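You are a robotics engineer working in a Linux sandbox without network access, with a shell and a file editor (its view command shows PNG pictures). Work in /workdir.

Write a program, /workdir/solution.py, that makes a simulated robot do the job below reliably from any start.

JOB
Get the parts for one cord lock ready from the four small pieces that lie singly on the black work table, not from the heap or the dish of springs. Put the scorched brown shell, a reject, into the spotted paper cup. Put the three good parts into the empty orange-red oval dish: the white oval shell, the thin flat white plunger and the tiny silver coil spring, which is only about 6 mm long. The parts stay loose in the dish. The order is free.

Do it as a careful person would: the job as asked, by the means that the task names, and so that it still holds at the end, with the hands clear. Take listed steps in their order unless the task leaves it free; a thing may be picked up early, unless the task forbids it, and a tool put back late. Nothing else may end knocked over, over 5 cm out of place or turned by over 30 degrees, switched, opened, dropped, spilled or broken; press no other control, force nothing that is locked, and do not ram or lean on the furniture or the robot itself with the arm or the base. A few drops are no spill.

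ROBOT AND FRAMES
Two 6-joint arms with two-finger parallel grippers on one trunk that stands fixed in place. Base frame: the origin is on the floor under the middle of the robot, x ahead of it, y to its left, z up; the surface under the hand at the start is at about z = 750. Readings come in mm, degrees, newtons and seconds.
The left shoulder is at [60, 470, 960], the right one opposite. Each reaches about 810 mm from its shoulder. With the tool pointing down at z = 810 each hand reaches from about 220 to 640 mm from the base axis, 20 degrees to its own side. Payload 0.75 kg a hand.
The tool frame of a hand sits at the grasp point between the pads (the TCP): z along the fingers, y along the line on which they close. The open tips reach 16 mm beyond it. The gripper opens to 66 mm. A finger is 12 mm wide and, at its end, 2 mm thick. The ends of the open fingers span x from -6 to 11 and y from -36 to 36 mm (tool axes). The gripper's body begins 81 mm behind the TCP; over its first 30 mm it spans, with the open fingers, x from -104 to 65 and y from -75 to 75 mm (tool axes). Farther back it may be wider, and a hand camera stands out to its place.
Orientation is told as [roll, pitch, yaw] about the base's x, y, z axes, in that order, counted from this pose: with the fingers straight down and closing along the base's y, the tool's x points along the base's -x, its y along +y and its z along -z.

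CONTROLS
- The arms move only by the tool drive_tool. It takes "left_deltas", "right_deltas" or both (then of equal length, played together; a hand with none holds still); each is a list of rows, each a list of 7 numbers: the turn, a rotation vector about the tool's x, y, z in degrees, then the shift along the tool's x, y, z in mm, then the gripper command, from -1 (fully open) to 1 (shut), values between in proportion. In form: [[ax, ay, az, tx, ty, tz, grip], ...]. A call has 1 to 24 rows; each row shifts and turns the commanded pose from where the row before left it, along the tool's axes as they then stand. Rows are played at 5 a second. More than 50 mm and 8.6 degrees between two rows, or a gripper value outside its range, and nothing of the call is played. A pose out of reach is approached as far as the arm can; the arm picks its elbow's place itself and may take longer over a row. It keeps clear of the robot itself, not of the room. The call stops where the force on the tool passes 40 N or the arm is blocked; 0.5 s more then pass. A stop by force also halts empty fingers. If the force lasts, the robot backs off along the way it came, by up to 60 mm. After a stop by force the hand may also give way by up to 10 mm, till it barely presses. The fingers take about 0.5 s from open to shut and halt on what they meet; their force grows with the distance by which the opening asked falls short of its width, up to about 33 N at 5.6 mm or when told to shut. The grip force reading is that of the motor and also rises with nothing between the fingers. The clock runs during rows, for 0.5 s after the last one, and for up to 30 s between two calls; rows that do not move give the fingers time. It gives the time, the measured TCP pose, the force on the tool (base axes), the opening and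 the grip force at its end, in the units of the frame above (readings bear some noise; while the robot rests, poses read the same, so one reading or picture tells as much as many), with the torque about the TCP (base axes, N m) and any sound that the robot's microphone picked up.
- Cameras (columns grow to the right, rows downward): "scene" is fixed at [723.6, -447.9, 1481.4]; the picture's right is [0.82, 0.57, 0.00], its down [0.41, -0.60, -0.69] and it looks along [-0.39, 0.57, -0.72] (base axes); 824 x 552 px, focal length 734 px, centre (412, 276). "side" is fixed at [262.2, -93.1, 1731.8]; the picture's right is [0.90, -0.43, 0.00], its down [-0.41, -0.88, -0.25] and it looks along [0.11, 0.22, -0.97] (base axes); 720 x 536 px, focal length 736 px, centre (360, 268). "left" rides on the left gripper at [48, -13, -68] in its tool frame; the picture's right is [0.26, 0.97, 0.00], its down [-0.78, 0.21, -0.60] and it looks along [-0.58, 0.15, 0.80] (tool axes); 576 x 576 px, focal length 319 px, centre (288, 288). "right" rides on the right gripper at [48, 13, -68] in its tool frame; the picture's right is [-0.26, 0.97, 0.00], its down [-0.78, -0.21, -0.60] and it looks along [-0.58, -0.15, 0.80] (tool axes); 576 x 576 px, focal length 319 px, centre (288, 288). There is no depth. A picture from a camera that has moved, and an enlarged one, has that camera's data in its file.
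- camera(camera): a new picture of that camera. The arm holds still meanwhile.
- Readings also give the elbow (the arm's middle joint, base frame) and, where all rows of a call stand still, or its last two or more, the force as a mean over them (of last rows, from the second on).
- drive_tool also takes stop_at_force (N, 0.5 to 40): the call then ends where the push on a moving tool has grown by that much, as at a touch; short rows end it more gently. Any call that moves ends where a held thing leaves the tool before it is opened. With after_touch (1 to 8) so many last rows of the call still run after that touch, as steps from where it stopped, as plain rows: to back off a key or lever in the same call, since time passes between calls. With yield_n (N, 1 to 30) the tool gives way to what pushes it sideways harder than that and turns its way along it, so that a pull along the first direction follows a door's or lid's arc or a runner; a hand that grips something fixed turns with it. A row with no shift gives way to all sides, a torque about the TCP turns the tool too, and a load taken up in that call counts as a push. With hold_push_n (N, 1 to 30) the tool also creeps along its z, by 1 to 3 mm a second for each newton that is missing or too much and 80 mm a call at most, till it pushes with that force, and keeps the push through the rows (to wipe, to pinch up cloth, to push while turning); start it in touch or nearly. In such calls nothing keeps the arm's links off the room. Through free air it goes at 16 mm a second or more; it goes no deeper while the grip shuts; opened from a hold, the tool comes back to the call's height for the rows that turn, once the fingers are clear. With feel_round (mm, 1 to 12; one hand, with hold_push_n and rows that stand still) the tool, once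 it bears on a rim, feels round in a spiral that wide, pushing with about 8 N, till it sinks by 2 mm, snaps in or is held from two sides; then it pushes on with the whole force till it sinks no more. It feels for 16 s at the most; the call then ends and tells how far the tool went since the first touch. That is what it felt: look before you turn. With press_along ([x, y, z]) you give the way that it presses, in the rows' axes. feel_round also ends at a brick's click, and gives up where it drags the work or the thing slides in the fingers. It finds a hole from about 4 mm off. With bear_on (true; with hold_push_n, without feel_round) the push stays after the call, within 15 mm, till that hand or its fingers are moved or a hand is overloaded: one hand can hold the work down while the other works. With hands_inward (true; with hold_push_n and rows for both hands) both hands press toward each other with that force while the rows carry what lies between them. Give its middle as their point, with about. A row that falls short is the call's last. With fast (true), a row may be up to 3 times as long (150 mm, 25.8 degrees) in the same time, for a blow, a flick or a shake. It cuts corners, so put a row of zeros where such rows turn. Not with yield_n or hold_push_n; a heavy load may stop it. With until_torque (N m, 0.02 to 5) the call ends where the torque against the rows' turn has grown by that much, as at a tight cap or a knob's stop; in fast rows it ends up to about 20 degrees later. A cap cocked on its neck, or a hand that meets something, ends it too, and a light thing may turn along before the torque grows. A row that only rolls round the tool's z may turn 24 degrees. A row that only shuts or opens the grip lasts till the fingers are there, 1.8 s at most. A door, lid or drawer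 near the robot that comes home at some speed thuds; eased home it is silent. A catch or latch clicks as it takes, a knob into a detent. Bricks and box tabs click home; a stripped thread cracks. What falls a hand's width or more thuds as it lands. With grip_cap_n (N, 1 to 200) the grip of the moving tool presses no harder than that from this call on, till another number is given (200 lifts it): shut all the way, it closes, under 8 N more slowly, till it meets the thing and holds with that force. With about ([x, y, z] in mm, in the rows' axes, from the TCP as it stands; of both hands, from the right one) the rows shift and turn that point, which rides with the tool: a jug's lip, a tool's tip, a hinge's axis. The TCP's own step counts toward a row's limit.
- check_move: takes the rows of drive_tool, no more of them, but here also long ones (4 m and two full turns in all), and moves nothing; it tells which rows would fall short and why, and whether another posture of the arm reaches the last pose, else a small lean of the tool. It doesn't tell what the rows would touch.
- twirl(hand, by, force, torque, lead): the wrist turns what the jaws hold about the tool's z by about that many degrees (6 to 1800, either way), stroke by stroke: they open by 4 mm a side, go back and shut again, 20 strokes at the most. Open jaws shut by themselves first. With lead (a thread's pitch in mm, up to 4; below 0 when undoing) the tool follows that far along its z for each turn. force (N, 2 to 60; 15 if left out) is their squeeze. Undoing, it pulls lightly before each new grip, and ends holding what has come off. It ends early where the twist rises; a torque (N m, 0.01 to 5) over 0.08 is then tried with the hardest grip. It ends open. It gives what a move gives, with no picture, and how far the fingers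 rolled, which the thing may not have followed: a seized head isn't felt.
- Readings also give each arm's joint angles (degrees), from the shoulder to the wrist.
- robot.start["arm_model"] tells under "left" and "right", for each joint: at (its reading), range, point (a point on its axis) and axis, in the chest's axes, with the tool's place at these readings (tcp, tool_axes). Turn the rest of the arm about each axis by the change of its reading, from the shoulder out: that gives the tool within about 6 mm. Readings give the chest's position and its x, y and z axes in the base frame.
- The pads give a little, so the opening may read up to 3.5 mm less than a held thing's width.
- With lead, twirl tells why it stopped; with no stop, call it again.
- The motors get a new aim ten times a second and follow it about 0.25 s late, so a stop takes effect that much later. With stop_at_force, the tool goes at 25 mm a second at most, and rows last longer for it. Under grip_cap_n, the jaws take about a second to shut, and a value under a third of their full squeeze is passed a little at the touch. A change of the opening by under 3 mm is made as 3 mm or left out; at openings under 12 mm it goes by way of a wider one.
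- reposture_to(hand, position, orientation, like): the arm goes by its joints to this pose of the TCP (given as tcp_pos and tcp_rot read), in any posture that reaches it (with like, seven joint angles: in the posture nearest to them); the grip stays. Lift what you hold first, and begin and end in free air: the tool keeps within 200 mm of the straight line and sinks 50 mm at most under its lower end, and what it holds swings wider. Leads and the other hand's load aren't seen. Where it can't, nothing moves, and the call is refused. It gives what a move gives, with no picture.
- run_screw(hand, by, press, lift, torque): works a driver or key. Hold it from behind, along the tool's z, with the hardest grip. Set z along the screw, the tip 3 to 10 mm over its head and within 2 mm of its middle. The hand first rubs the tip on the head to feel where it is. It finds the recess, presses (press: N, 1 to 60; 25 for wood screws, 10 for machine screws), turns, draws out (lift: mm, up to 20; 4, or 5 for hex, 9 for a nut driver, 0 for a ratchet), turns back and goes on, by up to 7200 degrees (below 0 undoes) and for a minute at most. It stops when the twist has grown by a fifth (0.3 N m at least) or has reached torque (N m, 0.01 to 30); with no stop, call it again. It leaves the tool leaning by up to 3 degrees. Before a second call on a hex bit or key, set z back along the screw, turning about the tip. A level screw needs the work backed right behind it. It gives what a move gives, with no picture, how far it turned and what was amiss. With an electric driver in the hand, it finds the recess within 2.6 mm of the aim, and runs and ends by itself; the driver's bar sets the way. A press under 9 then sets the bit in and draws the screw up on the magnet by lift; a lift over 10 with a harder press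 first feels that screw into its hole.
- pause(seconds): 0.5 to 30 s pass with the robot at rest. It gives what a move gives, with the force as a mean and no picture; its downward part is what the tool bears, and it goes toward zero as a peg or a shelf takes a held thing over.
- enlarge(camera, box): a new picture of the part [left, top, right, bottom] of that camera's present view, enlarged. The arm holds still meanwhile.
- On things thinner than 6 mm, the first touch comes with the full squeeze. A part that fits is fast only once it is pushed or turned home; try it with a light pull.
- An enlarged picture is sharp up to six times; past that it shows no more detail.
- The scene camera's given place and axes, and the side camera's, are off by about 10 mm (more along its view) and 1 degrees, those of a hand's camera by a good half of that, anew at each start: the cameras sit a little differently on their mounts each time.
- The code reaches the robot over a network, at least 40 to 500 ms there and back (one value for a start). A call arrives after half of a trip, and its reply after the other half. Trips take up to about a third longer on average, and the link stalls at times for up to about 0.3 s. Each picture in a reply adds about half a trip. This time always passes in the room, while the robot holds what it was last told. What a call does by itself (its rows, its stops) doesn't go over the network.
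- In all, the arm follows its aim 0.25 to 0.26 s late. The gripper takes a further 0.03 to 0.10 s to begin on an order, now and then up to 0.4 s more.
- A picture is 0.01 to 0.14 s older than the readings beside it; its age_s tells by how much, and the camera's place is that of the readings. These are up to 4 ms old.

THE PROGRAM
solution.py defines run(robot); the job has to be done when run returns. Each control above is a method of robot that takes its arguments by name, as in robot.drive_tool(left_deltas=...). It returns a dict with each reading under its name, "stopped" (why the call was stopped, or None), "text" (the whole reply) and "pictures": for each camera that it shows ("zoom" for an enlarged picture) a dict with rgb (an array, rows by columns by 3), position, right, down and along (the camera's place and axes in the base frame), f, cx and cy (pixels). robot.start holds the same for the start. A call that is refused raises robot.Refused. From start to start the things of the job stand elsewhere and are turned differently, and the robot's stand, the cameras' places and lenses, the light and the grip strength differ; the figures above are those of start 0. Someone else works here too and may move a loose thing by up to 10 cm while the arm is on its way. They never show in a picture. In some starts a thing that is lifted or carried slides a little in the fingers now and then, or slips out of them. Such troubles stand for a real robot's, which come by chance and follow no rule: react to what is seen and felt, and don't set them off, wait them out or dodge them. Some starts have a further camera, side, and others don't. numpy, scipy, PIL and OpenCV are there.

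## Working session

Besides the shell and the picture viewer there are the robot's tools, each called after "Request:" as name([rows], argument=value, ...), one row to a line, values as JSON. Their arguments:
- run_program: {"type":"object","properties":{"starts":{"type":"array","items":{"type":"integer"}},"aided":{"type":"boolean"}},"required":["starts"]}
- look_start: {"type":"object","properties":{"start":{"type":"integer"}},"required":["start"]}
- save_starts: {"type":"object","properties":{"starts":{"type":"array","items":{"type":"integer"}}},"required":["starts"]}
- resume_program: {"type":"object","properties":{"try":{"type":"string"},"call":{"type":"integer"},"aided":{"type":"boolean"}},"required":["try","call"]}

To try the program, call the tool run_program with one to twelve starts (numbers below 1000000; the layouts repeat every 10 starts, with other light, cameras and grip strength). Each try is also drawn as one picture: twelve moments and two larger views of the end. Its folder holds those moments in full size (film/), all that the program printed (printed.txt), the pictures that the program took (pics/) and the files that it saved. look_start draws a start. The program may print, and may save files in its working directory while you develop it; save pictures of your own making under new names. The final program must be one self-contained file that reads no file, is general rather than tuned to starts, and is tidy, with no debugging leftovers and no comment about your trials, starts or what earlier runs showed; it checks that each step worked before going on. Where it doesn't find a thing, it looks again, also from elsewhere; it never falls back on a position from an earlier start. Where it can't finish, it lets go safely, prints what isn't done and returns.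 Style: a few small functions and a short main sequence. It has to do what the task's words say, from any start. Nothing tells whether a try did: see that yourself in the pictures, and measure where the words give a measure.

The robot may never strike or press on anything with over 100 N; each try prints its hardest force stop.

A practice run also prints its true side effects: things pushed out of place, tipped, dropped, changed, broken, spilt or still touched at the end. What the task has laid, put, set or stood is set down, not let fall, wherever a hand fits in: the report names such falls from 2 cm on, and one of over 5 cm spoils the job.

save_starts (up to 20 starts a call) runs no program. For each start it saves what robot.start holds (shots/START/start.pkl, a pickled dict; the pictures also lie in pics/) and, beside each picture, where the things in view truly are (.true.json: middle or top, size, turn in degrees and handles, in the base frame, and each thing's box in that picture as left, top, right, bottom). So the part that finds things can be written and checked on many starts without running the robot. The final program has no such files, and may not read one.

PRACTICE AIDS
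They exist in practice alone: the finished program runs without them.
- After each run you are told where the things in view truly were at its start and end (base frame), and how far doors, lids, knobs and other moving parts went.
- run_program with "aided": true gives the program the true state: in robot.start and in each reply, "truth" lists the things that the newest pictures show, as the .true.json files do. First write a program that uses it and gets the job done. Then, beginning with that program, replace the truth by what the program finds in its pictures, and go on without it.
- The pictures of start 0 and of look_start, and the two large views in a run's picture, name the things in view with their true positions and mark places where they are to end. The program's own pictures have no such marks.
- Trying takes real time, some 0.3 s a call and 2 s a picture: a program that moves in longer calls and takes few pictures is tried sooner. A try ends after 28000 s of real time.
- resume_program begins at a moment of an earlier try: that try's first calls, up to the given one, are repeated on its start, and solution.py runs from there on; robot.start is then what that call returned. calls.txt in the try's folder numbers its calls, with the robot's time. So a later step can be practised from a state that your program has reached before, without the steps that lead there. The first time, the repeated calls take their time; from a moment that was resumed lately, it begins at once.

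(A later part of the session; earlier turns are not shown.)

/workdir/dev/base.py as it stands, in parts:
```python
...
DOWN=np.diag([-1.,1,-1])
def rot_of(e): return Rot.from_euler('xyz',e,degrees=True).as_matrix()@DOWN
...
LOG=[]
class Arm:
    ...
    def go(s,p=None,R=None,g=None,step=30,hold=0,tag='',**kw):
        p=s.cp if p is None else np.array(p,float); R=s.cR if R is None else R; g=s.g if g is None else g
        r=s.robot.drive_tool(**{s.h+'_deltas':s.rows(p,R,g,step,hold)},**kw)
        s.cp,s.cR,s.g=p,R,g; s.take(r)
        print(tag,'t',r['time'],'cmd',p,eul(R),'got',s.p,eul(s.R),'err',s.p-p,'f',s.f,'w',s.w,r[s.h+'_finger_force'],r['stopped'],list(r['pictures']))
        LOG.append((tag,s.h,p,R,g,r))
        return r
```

```bash
cd /workdir; ls -R runs/002_start0 | head -40; cut -c1-220 runs/002_start0/printed.txt | head -90; head -5 runs/002_start0/calls.txt
```

```text
runs/002_start0:
calls.txt
film
film.png
log.pkl
pics
printed.txt
solution.py

runs/002_start0/film:
00_0s.png
01_6s.png
02_11s.png
03_16s.png
04_21s.png
05_27s.png
06_27s.png
07_32s.png
08_37s.png
09_42s.png
10_47s.png
11_49s.png

runs/002_start0/pics:
000_left.json
000_left.png
000_right.json
000_right.png
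000_scene.json
000_scene.png
000_side.json
000_side.png
008_zoom.json
008_zoom.png
011_zoom.json
011_zoom.png
013_zoom.json
013_zoom.png
 t 0.8 cmd [ 335.6 -113.1 1039.3] [-0.5  0.4  0. ] got [ 335.5 -112.9 1039.3] [-0.4  0.4  0. ] err [-0.1  0.2  0. ] f [-3.5 -5.3 -4.3] w 66.1 0.1 None []
time: 0.8
left_tcp_pos: [319.0, 154.6, 1031.9]
left_tcp_rot: [0.5, 0.3, -0.1]
left_force: [-2.4, 2.8, -2.8]
left_mean force: [-2.34, 2.13, -2.37]
left_ft_torque: [-0.29, -0.3, 0.0]
left_gripper_width: 66.1
left_finger_force: 0.1
left_joint angles: [50.6, 10.0, 0.0, 82.6, 0.0, 88.1, 50.5]
left_elbow: [129.9, 383.9, 1244.9]
right_tcp_pos: [335.5, -112.9, 1039.3]
right_tcp_rot: [-0.4, 0.4, 0.0]
right_force: [-3.5, -5.3, -4.3]
right_mean force: [-3.76, -4.2, -3.62]
right_ft_torque: [0.18, -0.25, -0.03]
right_gripper_width: 66.1
right_finger_force: 0.1
right_joint angles: [52.3, 18.9, 0.0, 68.4, 0.1, 93.4, 52.3]
right_elbow: [153.8, -348.9, 1225.1]
right joints allow a turn about the tool's z of: [120.0, -220.0]
chest position: [0.0, -0.1, 960.1]
chest axes: [[1.0, 0.0, 0.0], [0.0, 1.0, 0.0], [0.0, 0.0, 1.0]]
['stopped', 'text', 'time', 'left_tcp_pos', 'left_tcp_rot', 'left_force', 'left_mean force', 'left_ft_torque', 'left_gripper_width', 'left_finger_force', 'left_joint angles', 'left_elbow', 'right_tcp_pos', 'right_tcp_rot
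 t 1.7 cmd [ 335.6 -113.1 1039.3] [-0.5  0.4  0. ] got [ 335.5 -112.9 1039.4] [-0.4  0.4  0. ] err [-0.1  0.2  0.1] f [-4.2 -5.2 -3.3] w 66.1 0.1 None []
grip t 2.8 cmd [ 335.6 -113.1 1039.3] [-0.5  0.4  0. ] got [ 335.4 -112.7 1039.5] [-0.4  0.5 -0. ] err [-0.2  0.4  0.2] f [-4.3 -4.4 -3.3] w 49.9 0.0 None []
grip t 3.8 cmd [ 335.6 -113.1 1039.3] [-0.5  0.4  0. ] got [ 335.3 -112.6 1039.6] [-0.3  0.5  0. ] err [-0.3  0.5  0.3] f [-4.2 -4.9 -3.4] w 33.1 0.1 None []
grip t 4.8 cmd [ 335.6 -113.1 1039.3] [-0.5  0.4  0. ] got [ 336.  -112.9 1039.6] [-0.4  0.3 -0. ] err [0.4 0.2 0.3] f [0.7 1.2 0.5] w 22.9 0.0 None []
grip t 5.7 cmd [ 335.6 -113.1 1039.3] [-0.5  0.4  0. ] got [ 335.8 -112.8 1039.6] [-0.4  0.4  0. ] err [0.2 0.3 0.3] f [-4.1 -4.8 -5. ] w 13.0 0.1 None []
2.88 times; it has an f, cx and cy of its own {'position': array([ 288.9,  -99.5, 1107.3]), 'right': array([ 0.3,  1. , -0. ]), 'down': array([ 0.8, -0.2,  0.6]), 'along': array([ 0.6, -0.2, -0.8]), 'f': 919.2, 'cx': 311
grip t 6.7 cmd [ 335.6 -113.1 1039.3] [-0.5  0.4  0. ] got [ 335.7 -112.6 1039.7] [-0.3  0.4  0. ] err [0.1 0.5 0.4] f [-4.2 -4.9 -4. ] w 6.1 0.0 None []
grip t 7.7 cmd [ 335.6 -113.1 1039.3] [-0.5  0.4  0. ] got [ 335.9 -113.4 1039.8] [-0.6  0.3  0. ] err [ 0.3 -0.3  0.5] f [-4.8 -7.5 -5.4] w 0.0 26.0 None []
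2.88 times; it has an f, cx and cy of its own {'position': array([ 288.9,  -99.9, 1107.4]), 'right': array([ 0.3,  1. , -0. ]), 'down': array([ 0.8, -0.2,  0.6]), 'along': array([ 0.6, -0.2, -0.8]), 'f': 919.2, 'cx': 311
grip t 9.2 cmd [ 335.6 -113.1 1039.3] [-0.5  0.4  0. ] got [ 336.1 -112.7 1039.8] [-0.4  0.3 -0. ] err [0.5 0.4 0.5] f [-0.5 -0.3 -1.6] w 66.1 0.0 None []
5.52 times; it has an f, cx and cy of its own {'position': array([ 723.6, -447.9, 1481.4]), 'right': array([0.8, 0.6, 0. ]), 'down': array([ 0.4, -0.6, -0.7]), 'along': array([-0.4,  0.6, -0.7]), 'f': 4050.9, 'cx': 919.8
 t 11.2 cmd [290. -20. 900.] [0. 0. 0.] got [288.6 -22.9 902.6] [-0.4 -0.2 -0.1] err [-1.4 -2.9  2.6] f [ -7.2 -16.4  -0.7] w 16.2 0.1 None []
 t 12.2 cmd [290. -20. 850.] [0. 0. 0.] got [290.4 -18.6 856.6] [ 0.3 -0.6 -0.1] err [0.4 1.4 6.6] f [1.4 3.7 5.1] w 16.2 0.2 None []
 t 13.3 cmd [290. -20. 810.] [0. 0. 0.] got [290.9 -17.9 816.1] [ 0.3 -0.6 -0.1] err [0.9 2.1 6.1] f [1.7 4.5 5.9] w 16.2 0.0 None []
 t 14.7 cmd [290. -20. 810.] [0. 0. 0.] got [290.8 -18.  815.3] [ 0.3 -0.6 -0.1] err [0.8 2.  5.3] f [1.2 1.9 4.8] w 16.2 0.1 None []
small t 15.6 cmd [291. -20. 810.] [0. 0. 0.] got [290.6 -18.2 814.5] [ 0.2 -0.5 -0.1] err [-0.4  1.8  4.5] f [-3.6 -5.4  3.2] w 16.2 0.1 None []
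small t 16.4 cmd [292. -20. 810.] [0. 0. 0.] got [292. -19. 814.] [ 0.2 -0.5 -0.2] err [0. 1. 4.] f [-4.9 -5.9  2.8] w 16.2 0.0 None []
small t 17.3 cmd [293. -20. 810.] [0. 0. 0.] got [293.  -19.9 813.4] [ 0.1 -0.4 -0.2] err [0.  0.1 3.4] f [ -7.9 -16.1   1.1] w 16.2 0.1 None []
small t 18.1 cmd [295. -20. 810.] [0. 0. 0.] got [294.6 -20.  813.7] [ 0.1 -0.4 -0.2] err [-0.4  0.   3.7] f [ -8.2 -16.7   1.2] w 16.2 0.2 None []
small t 18.9 cmd [297. -20. 810.] [0. 0. 0.] got [296.2 -18.8 813.1] [ 0.1 -0.4 -0.2] err [-0.8  1.2  3.1] f [-10.1 -17.1   0.1] w 16.2 0.0 None []
small t 19.8 cmd [295. -20. 810.] [0. 0. 0.] got [296.3 -18.6 813.1] [ 0.1 -0.5 -0.2] err [1.3 1.4 3.1] f [-3.5 -8.1  2. ] w 16.2 0.0 None []
small t 20.6 cmd [293. -20. 810.] [0. 0. 0.] got [295.9 -19.1 812.6] [ 0.  -0.4 -0.2] err [2.9 0.9 2.6] f [4.5 6.8 3.2] w 16.2 0.0 None []
small t 21.4 cmd [291. -20. 810.] [0. 0. 0.] got [294.5 -19.2 812.2] [-0.1 -0.4 -0.1] err [3.5 0.8 2.2] f [4.7 7.8 2.3] w 16.2 0.0 None []
small t 22.3 cmd [289. -20. 810.] [0. 0. 0.] got [292.  -18.9 811.1] [-0.2 -0.3 -0.1] err [3.  1.1 1.1] f [4.2 7.4 1.9] w 16.2 0.0 None []
small t 23.1 cmd [289. -18. 810.] [0. 0. 0.] got [291.7 -19.1 810.8] [-0.3 -0.3 -0.1] err [ 2.7 -1.1  0.8] f [1.4 0.7 0.5] w 16.2 0.1 None []
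small t 23.9 cmd [289. -16. 810.] [0. 0. 0.] got [291.4 -18.5 810.8] [-0.3 -0.3 -0.1] err [ 2.4 -2.5  0.8] f [ -6.6 -15.6  -0.7] w 16.2 0.1 None []
small t 24.8 cmd [289. -14. 810.] [0. 0. 0.] got [291.1 -15.  814.7] [ 0.  -0.4 -0.1] err [ 2.1 -1.   4.7] f [ -8.  -17.3   0.8] w 16.2 0.1 None []
small t 25.6 cmd [289. -16. 810.] [0. 0. 0.] got [291.  -15.  814.6] [ 0.  -0.4 -0.1] err [2.  1.  4.6] f [3.  7.2 3.9] w 16.2 0.1 None []
small t 26.4 cmd [289. -18. 810.] [0. 0. 0.] got [289.9 -17.  811.8] [-0.2 -0.3 -0.1] err [0.9 1.  1.8] f [3.7 8.6 2.4] w 16.2 0.1 None []
small t 27.3 cmd [289. -20. 810.] [0. 0. 0.] got [288.9 -19.7 808.6] [-0.6 -0.2 -0.1] err [-0.1  0.3 -1.4] f [ 4.2 11.   1.1] w 16.2 0.2 None []
small t 28.1 cmd [289. -20. 812.] [0. 0. 0.] got [288.9 -19.8 808.5] [-0.6 -0.1 -0.1] err [-0.1  0.2 -3.5] f [ 1.7  2.8 -1.7] w 16.2 0.0 None []
small t 29.0 cmd [289. -20. 814.] [0. 0. 0.] got [288.9 -19.9 808.6] [-0.6 -0.1 -0.1] err [-0.1  0.1 -5.4] f [ 1.4  2.9 -2.1] w 16.2 0.2 None []
small t 29.8 cmd [289. -20. 816.] [0. 0. 0.] got [288.5 -20.7 808.8] [-0.8  0.  -0.1] err [-0.5 -0.7 -7.2] f [ 1.5  2.3 -3.1] w 16.2 0.1 None []
small t 30.7 cmd [289. -20. 818.] [0. 0. 0.] got [288.4 -21.  808.9] [-0.9  0.  -0.2] err [-0.6 -1.  -9.1] f [ 3.2  5.5 -5. ] w 16.2 0.0 None []
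small t 31.5 cmd [289. -20. 816.] [0. 0. 0.] got [288.9 -21.3 808.9] [-0.9  0.  -0.2] err [-0.1 -1.3 -7.1] f [ 1.5  5.7 -4.2] w 16.2 0.0 None []
small t 32.3 cmd [289. -20. 814.] [0. 0. 0.] got [288.9 -21.3 808.9] [-0.9  0.  -0.2] err [-0.1 -1.3 -5.1] f [-0.7  2.5 -2.1] w 16.2 0.0 None []
small t 33.2 cmd [289. -20. 812.] [0. 0. 0.] got [289.1 -21.  809. ] [-0.8  0.  -0.2] err [ 0.1 -1.  -3. ] f [2.6 3.5 1.1] w 16.2 0.0 None []
small t 34.0 cmd [289. -20. 810.] [0. 0. 0.] got [289.3 -20.6 809. ] [-0.7 -0.1 -0.2] err [ 0.3 -0.6 -1. ] f [-2.2 -2.1  1.4] w 16.2 0.1 None []
down t 34.9 cmd [289. -20. 806.] [0. 0. 0.] got [290.3 -19.  809. ] [-0.2 -0.4 -0.2] err [1.3 1.  3. ] f [1.6 3.9 2.5] w 16.2 0.0 None []
down t 35.7 cmd [289. -20. 802.] [0. 0. 0.] got [290.7 -18.1 808.6] [ 0.2 -0.5 -0.2] err [1.7 1.9 6.6] f [1.9 5.6 4.2] w 16.2 0.0 None []
down t 36.6 cmd [289. -20. 798.] [0. 0. 0.] got [291.3 -17.1 805.7] [ 0.4 -0.6 -0.2] err [2.3 2.9 7.7] f [2.3 3.5 4.4] w 16.2 0.1 None []
down t 37.4 cmd [289. -20. 794.] [0. 0. 0.] got [290.8 -17.7 801.1] [ 0.3 -0.6 -0.2] err [1.8 2.3 7.1] f [0.3 0.1 4.1] w 16.2 0.2 None []
down t 38.2 cmd [289. -20. 790.] [0. 0. 0.] got [290.7 -17.8 797.5] [ 0.3 -0.6 -0.2] err [1.7 2.2 7.5] f [1.9 3.7 4.6] w 16.2 0.1 None []
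down t 39.1 cmd [289. -20. 786.] [0. 0. 0.] got [290.7 -18.  793. ] [ 0.2 -0.6 -0.2] err [1.7 2.  7. ] f [-0.2  0.9  4.9] w 16.2 0.1 None []
down t 39.9 cmd [289. -20. 782.] [0. 0. 0.] got [291.1 -17.5 789. ] [ 0.3 -0.6 -0.2] err [2.1 2.5 7. ] f [1.2 2.4 5.1] w 16.2 0.0 None []
down t 40.7 cmd [289. -20. 778.] [0. 0. 0.] got [290.5 -18.6 783.4] [-0.1 -0.4 -0.2] err [1.5 1.4 5.4] f [-4.  -5.8  5. ] w 16.2 0.2 None []
down t 41.5 cmd [289. -20. 774.] [0. 0. 0.] got [291.  -17.7 781.8] [ 0.2 -0.6 -0.2] err [2.  2.3 7.8] f [0.2 1.2 5.4] w 16.2 0.1 None []
down t 42.4 cmd [289. -20. 770.] [0. 0. 0.] got [291.1 -17.4 777.8] [ 0.3 -0.6 -0.2] err [2.1 2.6 7.8] f [1.9 2.1 5.3] w 16.2 0.0 None []
down t 43.2 cmd [289. -20. 766.] [0. 0. 0.] got [291.4 -17.  773.7] [ 0.4 -0.6 -0.2] err [2.4 3.  7.7] f [0.9 4.2 5.2] w 16.2 0.1 None []
down t 44.1 cmd [289. -20. 762.] [0. 0. 0.] got [291.2 -17.5 768.8] [ 0.2 -0.6 -0.2] err [2.2 2.5 6.8] f [0.5 0.  5.2] w 16.2 0.1 None []
down t 45.0 cmd [289. -20. 758.] [0. 0. 0.] got [291.2 -17.8 765.2] [ 0.2 -0.5 -0.2] err [2.2 2.2 7.2] f [ 0.  -1.2  6.1] w 16.2 0.6 None []
down t 45.8 cmd [289. -20. 754.] [0. 0. 0.] got [291.3 -17.5 765.2] [ 0.2 -0.6 -0.2] err [ 2.3  2.5 11.2] f [-2.4 -3.7 13.2] w 16.5 1.6 None []
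down t 46.7 cmd [289. -20. 750.] [0. 0. 0.] got [291.  -17.1 765.2] [ 0.3 -0.6 -0.2] err [ 2.   2.9 15.2] f [-5.2 -9.9 17.7] w 17.1 3.9 None []
down t 47.5 cmd [289. -20. 746.] [0. 0. 0.] got [291.1 -16.9 765.2] [ 0.3 -0.6 -0.2] err [ 2.1  3.1 19.2] f [-11.4 -21.7  22.6] w 17.7 5.5 None []
 t 48.5 cmd [289. -20. 806.] [0. 0. 0.] got [287.7 -24.5 789.6] [-1.6  0.3 -0.2] err [ -1.3  -4.5 -16.4] f [ 1.7  4.3 -7. ] w 16.2 0.0 None []
1 0.8 s drive_tool
2 1.7 s drive_tool
3 2.8 s drive_tool
4 3.8 s drive_tool
5 4.8 s drive_tool
```

```bash
cd /workdir; python3 -c "
import cv2,numpy as np
a=[cv2.imread(f'runs/002_start0/pics/{n}_zoom.png') for n in ('008','011','013')]
print([x.shape for x in a])
h=max(x.shape[0] for x in a)
cv2.imwrite('pics/v.png',np.hstack([np.pad(x,((0,h-x.shape[0]),(0,0),(0,0))) for x in a]))
"; cat runs/002_start0/pics/013_zoom.json; grep "times" runs/002_start0/printed.txt | cut -c1-100; grep -A3 "^time: 0.8" runs/002_start0/printed.txt | head -1; sed -n 25p runs/002_start0/printed.txt
```

```text
[(576, 576, 3), (576, 576, 3), (552, 824, 3)]
{"position": [723.6, -447.9, 1481.4], "right": [0.825, 0.5651, 0.0], "down": [0.4087, -0.5967, -0.6906], "along": [-0.3903, 0.5697, -0.7233], "f": 4050.9, "cx": 919.8, "cy": -22.1, "age_s": 0.1}2.88 times; it has an f, cx and cy of its own {'position': array([ 288.9,  -99.5, 1107.3]), 'right':
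2.88 times; it has an f, cx and cy of its own {'position': array([ 288.9,  -99.9, 1107.4]), 'right':
5.52 times; it has an f, cx and cy of its own {'position': array([ 723.6, -447.9, 1481.4]), 'right':
time: 0.8
 t 1.7 cmd [ 335.6 -113.1 1039.3] [-0.5  0.4  0. ] got [ 335.5 -112.9 1039.4] [-0.4  0.4  0. ] err [-0.1  0.2  0.1] f [-4.2 -5.2 -3.3] w 66.1 0.1 None []
```

View /workdir/pics/v.png

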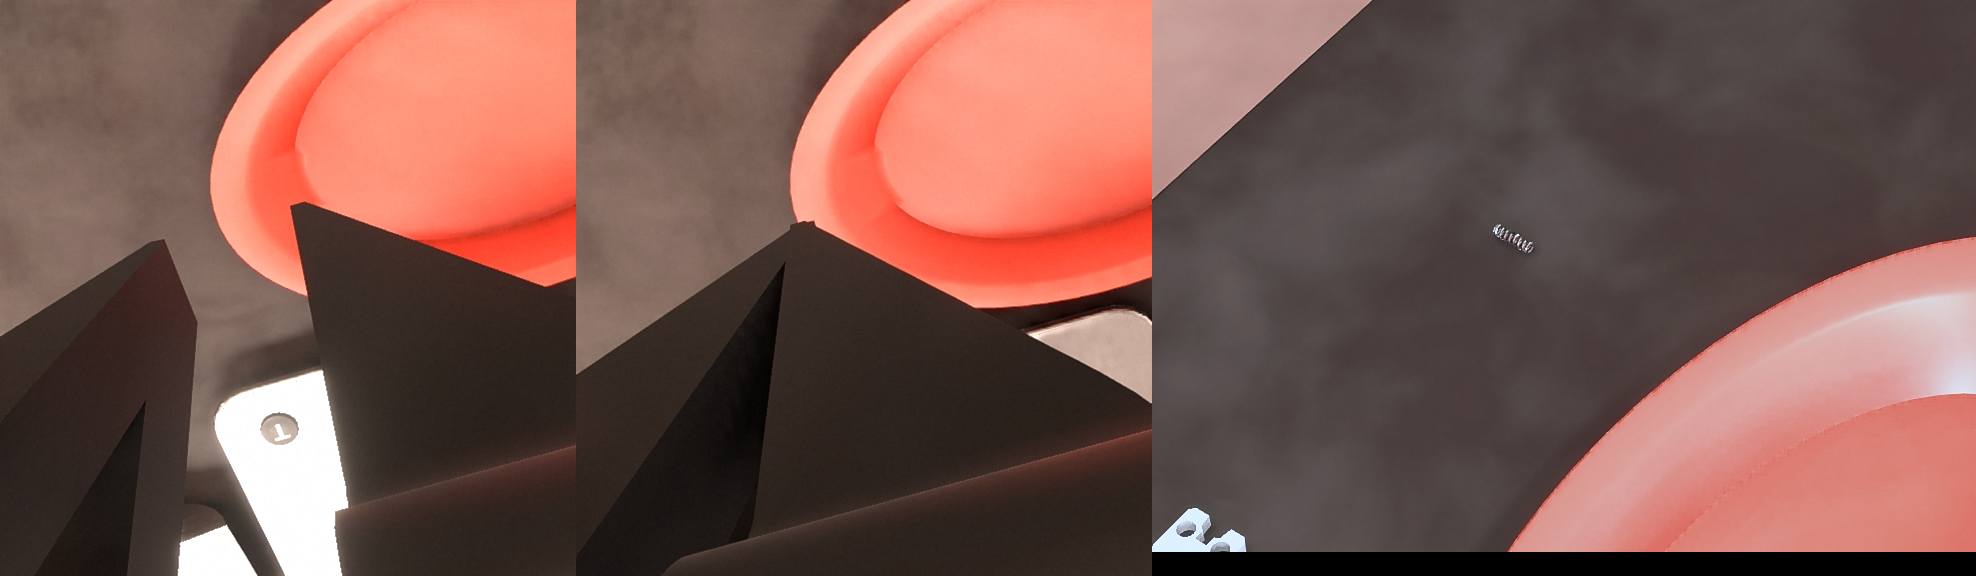

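View /workdir/runs/002_start0/film.png

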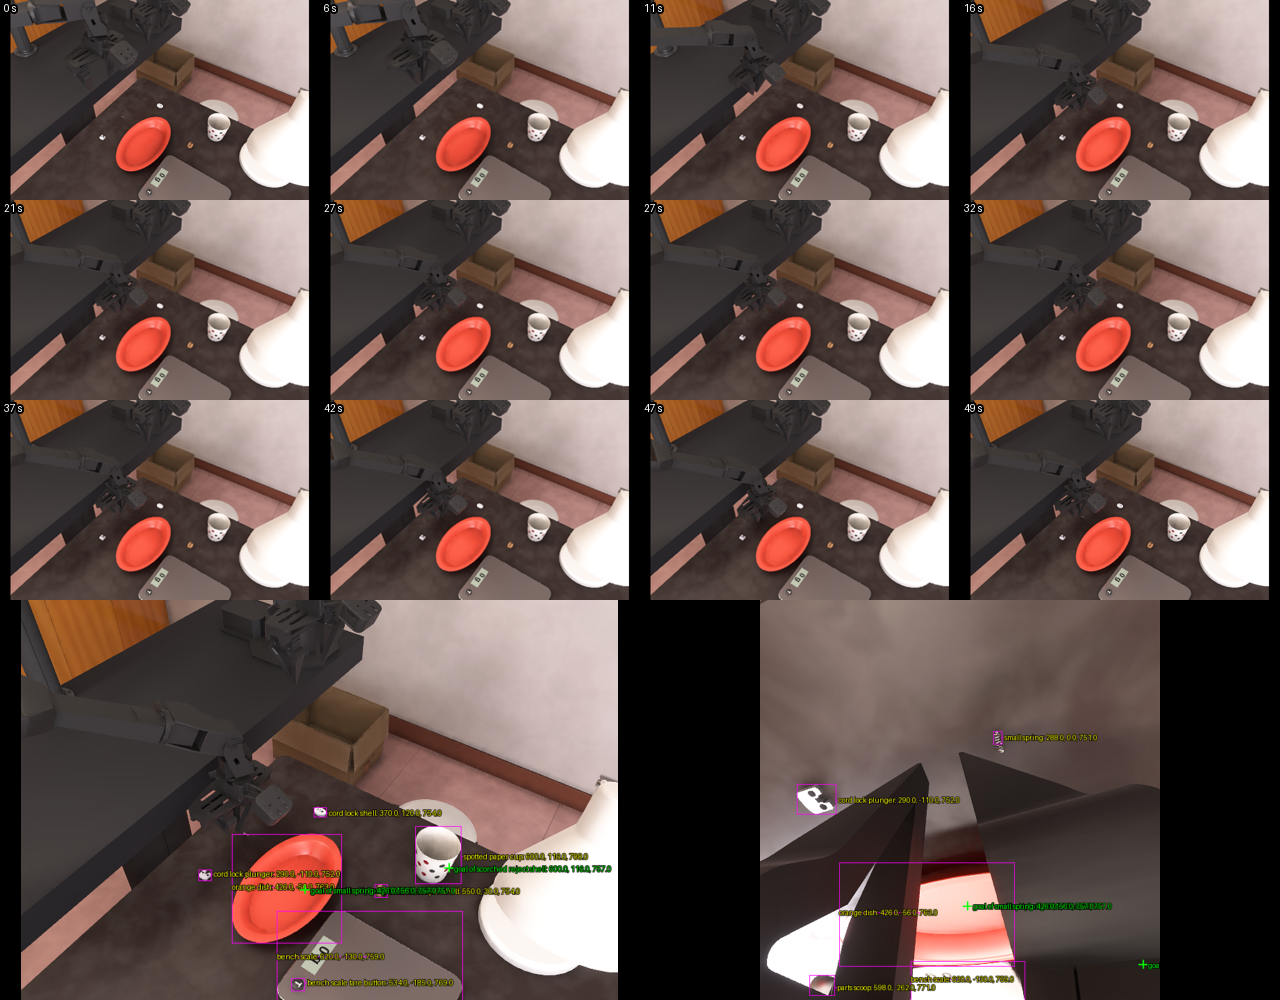

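```bash
cd /workdir; cat > dev/pose_err.py <<'E'
import pickle, json, numpy as np
from scipy.spatial.transform import Rotation as R
from scipy.optimize import least_squares
np.set_printoptions(precision=1,suppress=True,linewidth=200)
for s in range(20):
    d=pickle.load(open(f'shots/{s}/start.pkl','rb'))
    out=''
    for h in ['left','right','scene']:
        p=d['pictures'][h]
        T=json.load(open(f'shots/{s}/pics/000_{h}.true.json'))['things']
        P=[];U=[]
        for t in T:
            if 'box' in t and ('shell' in t['name'] or 'plunger' in t['name'] or 'button' in t['name']):
                b=t['box']
                if min(b)<=0: continue
                P.append(t['centre']);U.append([(b[0]+b[2])/2,(b[1]+b[3])/2])
        P=np.array(P);U=np.array(U)
        if not len(P): continue
        M=np.array([p['right'],p['down'],p['along']])
        rays=np.c_[(U-[p['cx'],p['cy']])/p['f'],np.ones(len(U))]@M
        hit=p['position']+rays*((P[:,2]-p['position'][2])/rays[:,2])[:,None]
        out+=f' {h} '+' '.join(str(e) for e in (hit-P)[:,:2].round().astype(int).tolist())
    print(s,out)
E
python3 dev/pose_err.py
```

```text
0  left [-11, 21] [-7, 7] right [-14, -11] [1, -13] [9, 0] scene [-22, -17] [-21, -20] [-20, -15] [-19, -12]
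1  left [5, 24] [15, 27] right [11, -4] [10, 16] [-6, 13] [-4, -4] scene [19, 16] [17, 13] [23, 13] [24, 16]
2  left [-7, -15] right [-2, -19] [16, -11] scene [-2, 5] [-1, 9] [-8, 10] [-4, 7]
3  left [-19, -12] right [-19, -9] scene [-2, -2] [2, -7] [8, -2] [1, 3]
4  left [-1, 7] [6, 12] right [-5, 4] [3, -1] scene [5, -3] [4, 0] [1, 0] [4, -5]
5  left [-11, -17] right [-9, -22] [-3, -17] [-6, -12] [-8, -16] scene [-25, 10] [-24, 13] [-19, 13] [-18, 15]
6  left [10, 14] [6, 1] right [-23, -2] scene [5, -13] [3, -14] [4, -15] [7, -14]
7  left [20, 19] [20, 21] [16, 28] right [-2, -43] [8, -30] [9, -23] scene [-11, 5] [-5, 1] [-3, 10] [-10, 14]
8  left [8, 35] [15, 35] right [-15, 10] [-12, 22] [-20, 17] [-22, 12] scene [5, -19] [4, -19] [2, -20]
9  left [-2, 1] right [16, 9] [2, 9] [0, -5] scene [9, -2] [10, 3] [4, 4] [4, -2]
10  left [-15, 14] [-15, 4] [-4, -1] right [-5, 2] [8, 1] [10, 14] scene [16, 7] [15, 9] [14, 4] [13, 3]
11  left [1, 25] [9, 28] [-12, 39] right [18, 4] [0, 3] [0, -15] scene [20, 1] [19, 3] [16, -1] [18, -5]
12  left [-13, -17] [-2, -20] right [-11, -18] [10, -11] scene [7, -5] [5, -6] [8, -8] [10, -9]
13  left [-33, -10] right [-29, -10] [-26, -13] [-19, -14] [-18, -6] scene [-14, 8] [-10, 10] [-12, 17] [-17, 14]
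14  left [-3, 17] right [8, 6] [8, 12] [6, 14] [3, 13] scene [1, -15] [4, -16] [3, -10] [1, -9]
15  left [-9, -30] right [1, -18] [-4, -9] [-8, -17] scene [-7, -11] [-9, -9] [-12, -14] [-8, -15]
16  left [17, 11] [13, 0] right [-12, -8] [-15, -5] [-25, -6] scene [-13, -7] [-12, -1] [-15, 1]
17  left [15, 20] [16, 21] [12, 26] right [-2, -23] [5, -19] [14, -15] scene [-11, 4] [-13, 7] [-16, 6] [-13, 3]
18  left [11, 25] [20, 26] right [-9, 14] [-16, 8] scene [21, -4] [21, -6] [27, -7] [26, -4]
19  left [-4, -5] right [13, 2] [1, 8] [-6, -3] scene [-3, 5] [-1, 7] [-2, 9] [-4, 7]
```

```bash
cd /workdir; cat > dev/e2.py <<'E'
def proj(pic,P):
    d=np.array(P)-pic['position']; z=d@pic['along']
    return np.array([pic['cx']+pic['f']*(d@pic['right'])/z,pic['cy']+pic['f']*(d@pic['down'])/z])
def frame(z,y):
    z=np.array(z,float);z/=np.linalg.norm(z); y=np.array(y,float); y-=z*(y@z); y/=np.linalg.norm(y)
    return np.c_[np.cross(y,z),y,z]
def run(robot):
    a=Arm(robot,'left'); b=Arm(robot,'right')
    sc=robot.start['pictures']['scene']
    b.go([300,-300,1000],DOWN)
    for p in ([240,-60,766],[220,0,766],[200,0,766],[180,0,766],[160,0,766]):
        for yaw in (0,-45,-90,90):
            a.cp0=a.cp
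            rows=a.rows(np.array(p)+[0,0,150],rot_of([0,0,yaw]),0,step=400)
            rows=[[sum(r[i] for r in rows) for i in range(3)]+list(a.cR.T@(np.array(p)+[0,0,150]-a.cp))+[0]]+[[0,0,0,0,0,50,0]]*3
            r=robot.check_move(left_deltas=[[float(v) for v in x] for x in rows])
            print(p,yaw,r['text'][:300].replace('\n',' | '),[k for k in r][:8] if yaw==0 and p[0]==240 else '')
    P=np.array([440,30,900.])
    v=P-sc['position']; v/=np.linalg.norm(v)
    y=np.cross(v,[0,0,1]); y*=np.sign(y[1]); z=np.cross(v,y); z*=-np.sign(z[2])
    R=frame(z,y)
    a.go(P,R,0.48,hold=2)
    u=proj(sc,a.p-40*a.R[:,2]); r=robot.enlarge(camera='scene',box=[int(u[0]-135),int(u[1]-90),int(u[0]+135),int(u[1]+90)]); LOG.append(('z','left',0,0,0,r))
    a.go(P,R@Rot.from_rotvec([0,0,80],degrees=True).as_matrix(),hold=2)
    a.go(P,R@Rot.from_rotvec([0,0,90],degrees=True).as_matrix(),hold=2)
    u=proj(sc,a.p-40*a.R[:,2]); r=robot.enlarge(camera='scene',box=[int(u[0]-135),int(u[1]-90),int(u[0]+135),int(u[1]+90)]); LOG.append(('z','left',0,0,0,r))
    pickle.dump(LOG,open('log.pkl','wb'))
E
cat dev/base.py dev/e2.py > solution.py
```

```text
(no output)
```

Request:
run_program(starts=[6], aided=true)

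```text
start 6: the program ran to its end; ended at 12 s after 26 calls; force stops 0; side effects: none; picture: runs/003_start6/film.png
truly, at the start (base frame, mm): scorched reject shell middle [500.0, 80.0, 754.0], turned 90.0 degrees; spotted paper cup middle [524.0, 179.0, 788.0], turned 141.0 degrees; cord lock shell middle [320.0, 170.0, 754.0], turned 180.0 degrees; orange dish middle [380.0, -20.0, 763.0], turned 90.0 degrees; cord lock plunger middle [240.0, -60.0, 752.0], turned 0.0 degrees; bench scale tare button middle [484.0, -135.0, 769.0], slid to -0.0 (shut 0.0, open 2.0); bench scale middle [570.0, -80.0, 759.0], turned -90.0 degrees; parts scoop middle [548.0, -212.0, 771.0], turned 180.0 degrees; work lamp middle [730.0, 61.0, 978.0], turned 0.0 degrees
truly, at the end (base frame, mm): scorched reject shell middle [500.0, 80.0, 754.0], turned 90.0 degrees; spotted paper cup middle [524.0, 179.0, 788.0], turned 141.0 degrees; cord lock shell middle [320.0, 170.0, 754.0], turned 180.0 degrees; orange dish middle [380.0, -20.0, 763.0], turned 90.0 degrees; cord lock plunger middle [240.0, -60.0, 752.0], turned 0.0 degrees; small spring middle [238.0, 50.0, 751.0], turned 90.0 degrees; bench scale tare button middle [484.0, -135.0, 769.0], slid to -0.0 (shut 0.0, open 2.0); bench scale middle [570.0, -80.0, 759.0], turned -90.0 degrees; work lamp middle [730.0, 61.0, 978.0], turned 0.0 degrees; parts scoop middle [548.0, -212.0, 771.0], turned 180.0 degrees; spring stock bag middle [522.0, -395.0, 761.0]; work lamp switch middle [777.0, 133.0, 772.0], slid to -0.0 (shut 0.0, open 2.0); shell stock bag middle [519.0, -502.0, 766.0]; clear cup middle [655.0, -415.0, 785.0], turned 90.0 degrees; purple cord bag middle [726.0, -267.0, 785.0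]; long lilac cord middle [726.0, -264.0, 782.0]
truly, parts that move: bench scale tare button slides from 0 (shut) to 2 (open) mm: -0 at the start, -0 to -0 on the way, -0 at the end; work lamp switch slides from 0 (shut) to 2 (open) mm: -0 at the start, -0 to -0 on the way, -0 at the end
 about the base axes) 
[200, 0, 766] -45 left hand would fall short: row 3, 4 (row 3: the arm would meet the robot's body; short by 32.0 mm and 0.0 degrees; no clear posture reaches the last pose from here) 
[200, 0, 766] -90 left hand would fall short: row 3, 4 (row 3: the arm would meet the robot's body; short by 31.0 mm and 0.0 degrees; no clear posture reaches the last pose from here) 
[200, 0, 766] 90 left hand would fall short: row 3, 4 (row 3: the arm would meet the robot's body; short by 31.0 mm and 0.0 degrees; no clear posture reaches the last pose from here) 
[180, 0, 766] 0 left hand would fall short: row 3, 4 (row 3: the arm would meet the robot's body; short by 33.0 mm and 0.0 degrees; no clear posture reaches the last pose from here) 
[180, 0, 766] -45 left hand would fall short: row 3, 4 (row 3: the arm would meet the robot's body; short by 32.0 mm and 0.0 degrees; no clear posture reaches the last pose from here) 
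[180, 0, 766] -90 left hand would fall short: row 3, 4 (row 3: the arm would meet the robot's body; short by 31.0 mm and 0.0 degrees; no clear posture reaches the last pose from here) 
[180, 0, 766] 90 left hand would fall short: row 3, 4 (row 3: the arm would meet the robot's body; short by 31.0 mm and 0.0 degrees; no clear posture reaches the last pose from here) 
[160, 0, 766] 0 left hand would fall short: row 3, 4 (row 3: the arm would meet the robot's body; short by 33.0 mm and 0.0 degrees; no clear posture reaches the last pose from here) 
[160, 0, 766] -45 left hand would fall short: row 3, 4 (row 3: the arm would meet the robot's body; short by 33.0 mm and 0.0 degrees; no clear posture reaches the last pose from here) 
[160, 0, 766] -90 left hand would fall short: row 3, 4 (row 3: the arm would meet the robot's body; short by 31.0 mm and 0.0 degrees; no clear posture reaches the last pose from here) 
[160, 0, 766] 90 left hand would fall short: row 3, 4 (row 3: the arm would meet the robot's body; short by 31.0 mm and 0.0 degrees; no clear posture reaches the last pose from here) 
 t 7.0 cmd [440.  30. 900.] [  0.  -52.1  16.5] got [438.8  33.3 900.4] [  0.6 -52.   15.9] err [-1.2  3.3  0.4] f [-9.3 20.8  0.2] w 17.6 0.2 None []
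 t 10.5 cmd [440.  30. 900.] [ 51.6  -7.9 -67.3] got [440.4  30.4 901.1] [ 51.7  -7.9 -67.2] err [0.4 0.4 1.1] f [-3.4  6.7  1.8] w 17.6 0.1 None []
 t 11.9 cmd [440.  30. 900.] [ 52.1  -0.  -73.5] got [440.6  30.2 900.7] [ 52.1   0.3 -73.6] err [0.6 0.2 0.7] f [-7.7 14.8  2.2] w 17.6 0.1 None []
```

```bash
cd /workdir; cut -c1-330 runs/003_start6/printed.txt | head -11; ls runs/003_start6/pics; python3 -c "
import cv2,numpy as np,glob
a=[cv2.imread(f) for f in sorted(glob.glob('runs/003_start6/pics/*zoom.png'))]
cv2.imwrite('pics/v.png',np.hstack([(255*(x/255)**0.7).astype('uint8') for x in a]))
"; cat runs/003_start6/pics/*zoom.json
```

```text
 t 2.4 cmd [ 300. -300. 1000.] [0. 0. 0.] got [ 300.2 -297.9  997.9] [0.  0.4 0. ] err [ 0.2  2.1 -2.1] f [9.9 9.2 3.3] w 66.0 0.1 None []
[240, -60, 766] 0 every row is in reach ['stopped', 'text', 'every row is in reach', 'truth', 'pictures']
[240, -60, 766] -45 every row is in reach 
[240, -60, 766] -90 every row is in reach 
[240, -60, 766] 90 every row is in reach 
[220, 0, 766] 0 every row is in reach 
[220, 0, 766] -45 left hand would fall short: row 4 (row 4: the arm would meet the robot's body; short by 46.0 mm and 0.0 degrees; no clear posture reaches the last pose from here; it does with the tool turned by [-21.0, 21.0, -1.0] degrees about the base axes) 
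[220, 0, 766] -90 left hand would fall short: row 3, 4 (row 3: the arm would meet the robot's body; short by 4.0 mm and 0.0 degrees; no clear posture reaches the last pose from here; it does with the tool turned by [0.0, 30.0, 0.0] degrees about the base axes) 
[220, 0, 766] 90 left hand would fall short: row 4 (row 4: the arm would meet the robot's body; short by 51.0 mm and 0.0 degrees; no clear posture reaches the last pose from here; it does with the tool turned by [-21.0, 21.0, -1.0] degrees about the base axes) 
[200, 0, 766] 0 left hand would fall short: row 4 (row 4: the arm would meet the robot's body; short by 20.0 mm and 0.0 degrees; no clear posture reaches the last pose from here; it does with the tool turned by [-11.0, 11.0, 0.0] degrees about the base axes) 
[200, 0, 766] -45 left hand would fall short: row 3, 4 (row 3: the arm would meet the robot's body; short by 32.0 mm and 0.0 degrees; no clear posture reaches the last pose from here) 
000_left.json
000_left.png
000_right.json
000_right.png
000_scene.json
000_scene.png
000_side.json
000_side.png
024_zoom.json
024_zoom.png
027_zoom.json
027_zoom.png
{"position": [859.5, 154.5, 1461.2], "right": [-0.165, 0.9863, 0.0], "down": [0.7175, 0.1201, -0.6862], "along": [-0.6768, -0.1133, -0.7274], "f": 1985.3, "cx": 564.6, "cy": 196.7, "age_s": 0.047}{"position": [859.5, 154.5, 1461.2], "right": [-0.165, 0.9863, 0.0], "down": [0.7175, 0.1201, -0.6862], "along": [-0.6768, -0.1133, -0.7274], "f": 1985.3, "cx": 573.7, "cy": 193.6, "age_s": 0.018}
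```

View /workdir/pics/v.png

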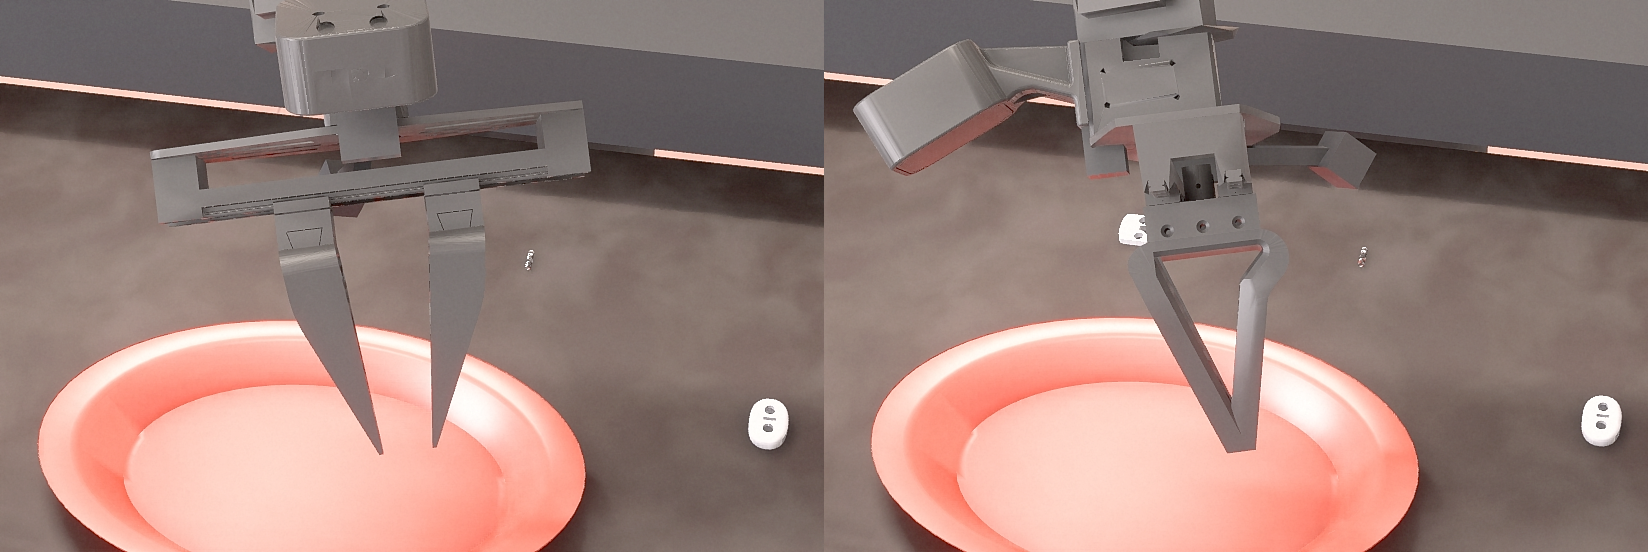

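```bash
cd /workdir; cat >> dev/base.py <<'E'
def proj(pic,P):
    d=np.array(P)-pic['position']; z=d@pic['along']
    return np.array([pic['cx']+pic['f']*(d@pic['right'])/z,pic['cy']+pic['f']*(d@pic['down'])/z])
def lean(p,h,yaw=0,pitch=0,reach=585):
    sh=np.array([60,470 if h=='left' else -470,960.])
    d=(np.array(p)-sh)*[1,1,0]; d/=np.linalg.norm(d); ax=np.cross([0,0,-1],d)
    for a in range(0,60):
        R=Rot.from_rotvec(ax*a,degrees=True).as_matrix()@rot_of([0,-pitch,yaw])
        if np.linalg.norm(p-200*R[:,2]-sh)<reach: break
    return R
def snap(robot,arm,tag,box=None):
    r=robot.camera(camera=arm.h) if box is None else robot.enlarge(camera=arm.h,box=box)
    r=dict(r); r['pictures']={k:{a:(b if a!='rgb' else cv2.imencode('.png',b)[1]) for a,b in v.items()} for k,v in r['pictures'].items()}
    LOG.append(('pic:'+tag,arm.h,arm.cp,arm.cR,arm.g,r)); return r
E
cat > dev/e3.py <<'E'
def run(robot):
    T={t['name']:np.array(t['centre']) for t in robot.start['truth']} if isinstance(robot.start['truth'],list) else print(robot.start['truth'])
    T['spring']=T['cord lock plunger']+[-2,110,0]
    a=Arm(robot,'left'); b=Arm(robot,'right')
    b.go([300,-330,1000],DOWN)
    D=T['orange dish']
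    p=np.array([D[0]-45,D[1]-10,850]); a.go(p+[0,0,100],lean(p,'left')); a.go(p,g=-0.2,hold=2)
    snap(robot,a,'cal',[190,140,390,340]); a.go(g=0.6,hold=2); snap(robot,a,'cal',[190,140,390,340]); a.go(g=-1,hold=2); snap(robot,a,'cal',[140,110,440,410])
    a.go(p+[0,0,100])
    for p,yaw,pitch in [([290,90,980],0,0),([290,-20,980],0,0),([290,200,980],0,0),([290,90,980],0,25),([400,90,980],0,0),([400,90,980],-40,0),([330,90,980],-80,10),([330,20,980],40,0),([440,90,980],0,-20),([300,60,930],-20,15)]:
        p=np.array(p,float); a.go(p,lean(p,'left',yaw,pitch),hold=1); snap(robot,a,'survey')
    for n in ['cord lock plunger','spring','cord lock shell','scorched reject shell']:
        p=T[n]*[1,1,0]+[0,0,766]; R=lean(p,'left',0 if 'scor' not in n else -45)
        a.go(p+[0,0,160],R,g=-1,hold=1); snap(robot,a,n)
        a.go(p+[25,40,130],hold=1); snap(robot,a,n)
        a.go(p+[0,0,90],hold=1); snap(robot,a,n)
        a.go(p+[0,0,30],g=-0.2,hold=1); snap(robot,a,n)
        for i in range(14):
            a.go(a.cp+[0,0,-4 if i else -20],tag='down')
            if a.p[2]-a.cp[2]>13: break
        snap(robot,a,n+' touch')
        a.go(p+[0,0,160])
    pickle.dump((LOG,robot.start['arm_model'],T),open('log.pkl','wb'))
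E
cat dev/base.py dev/e3.py > solution.py
```

```text
(no output)
```

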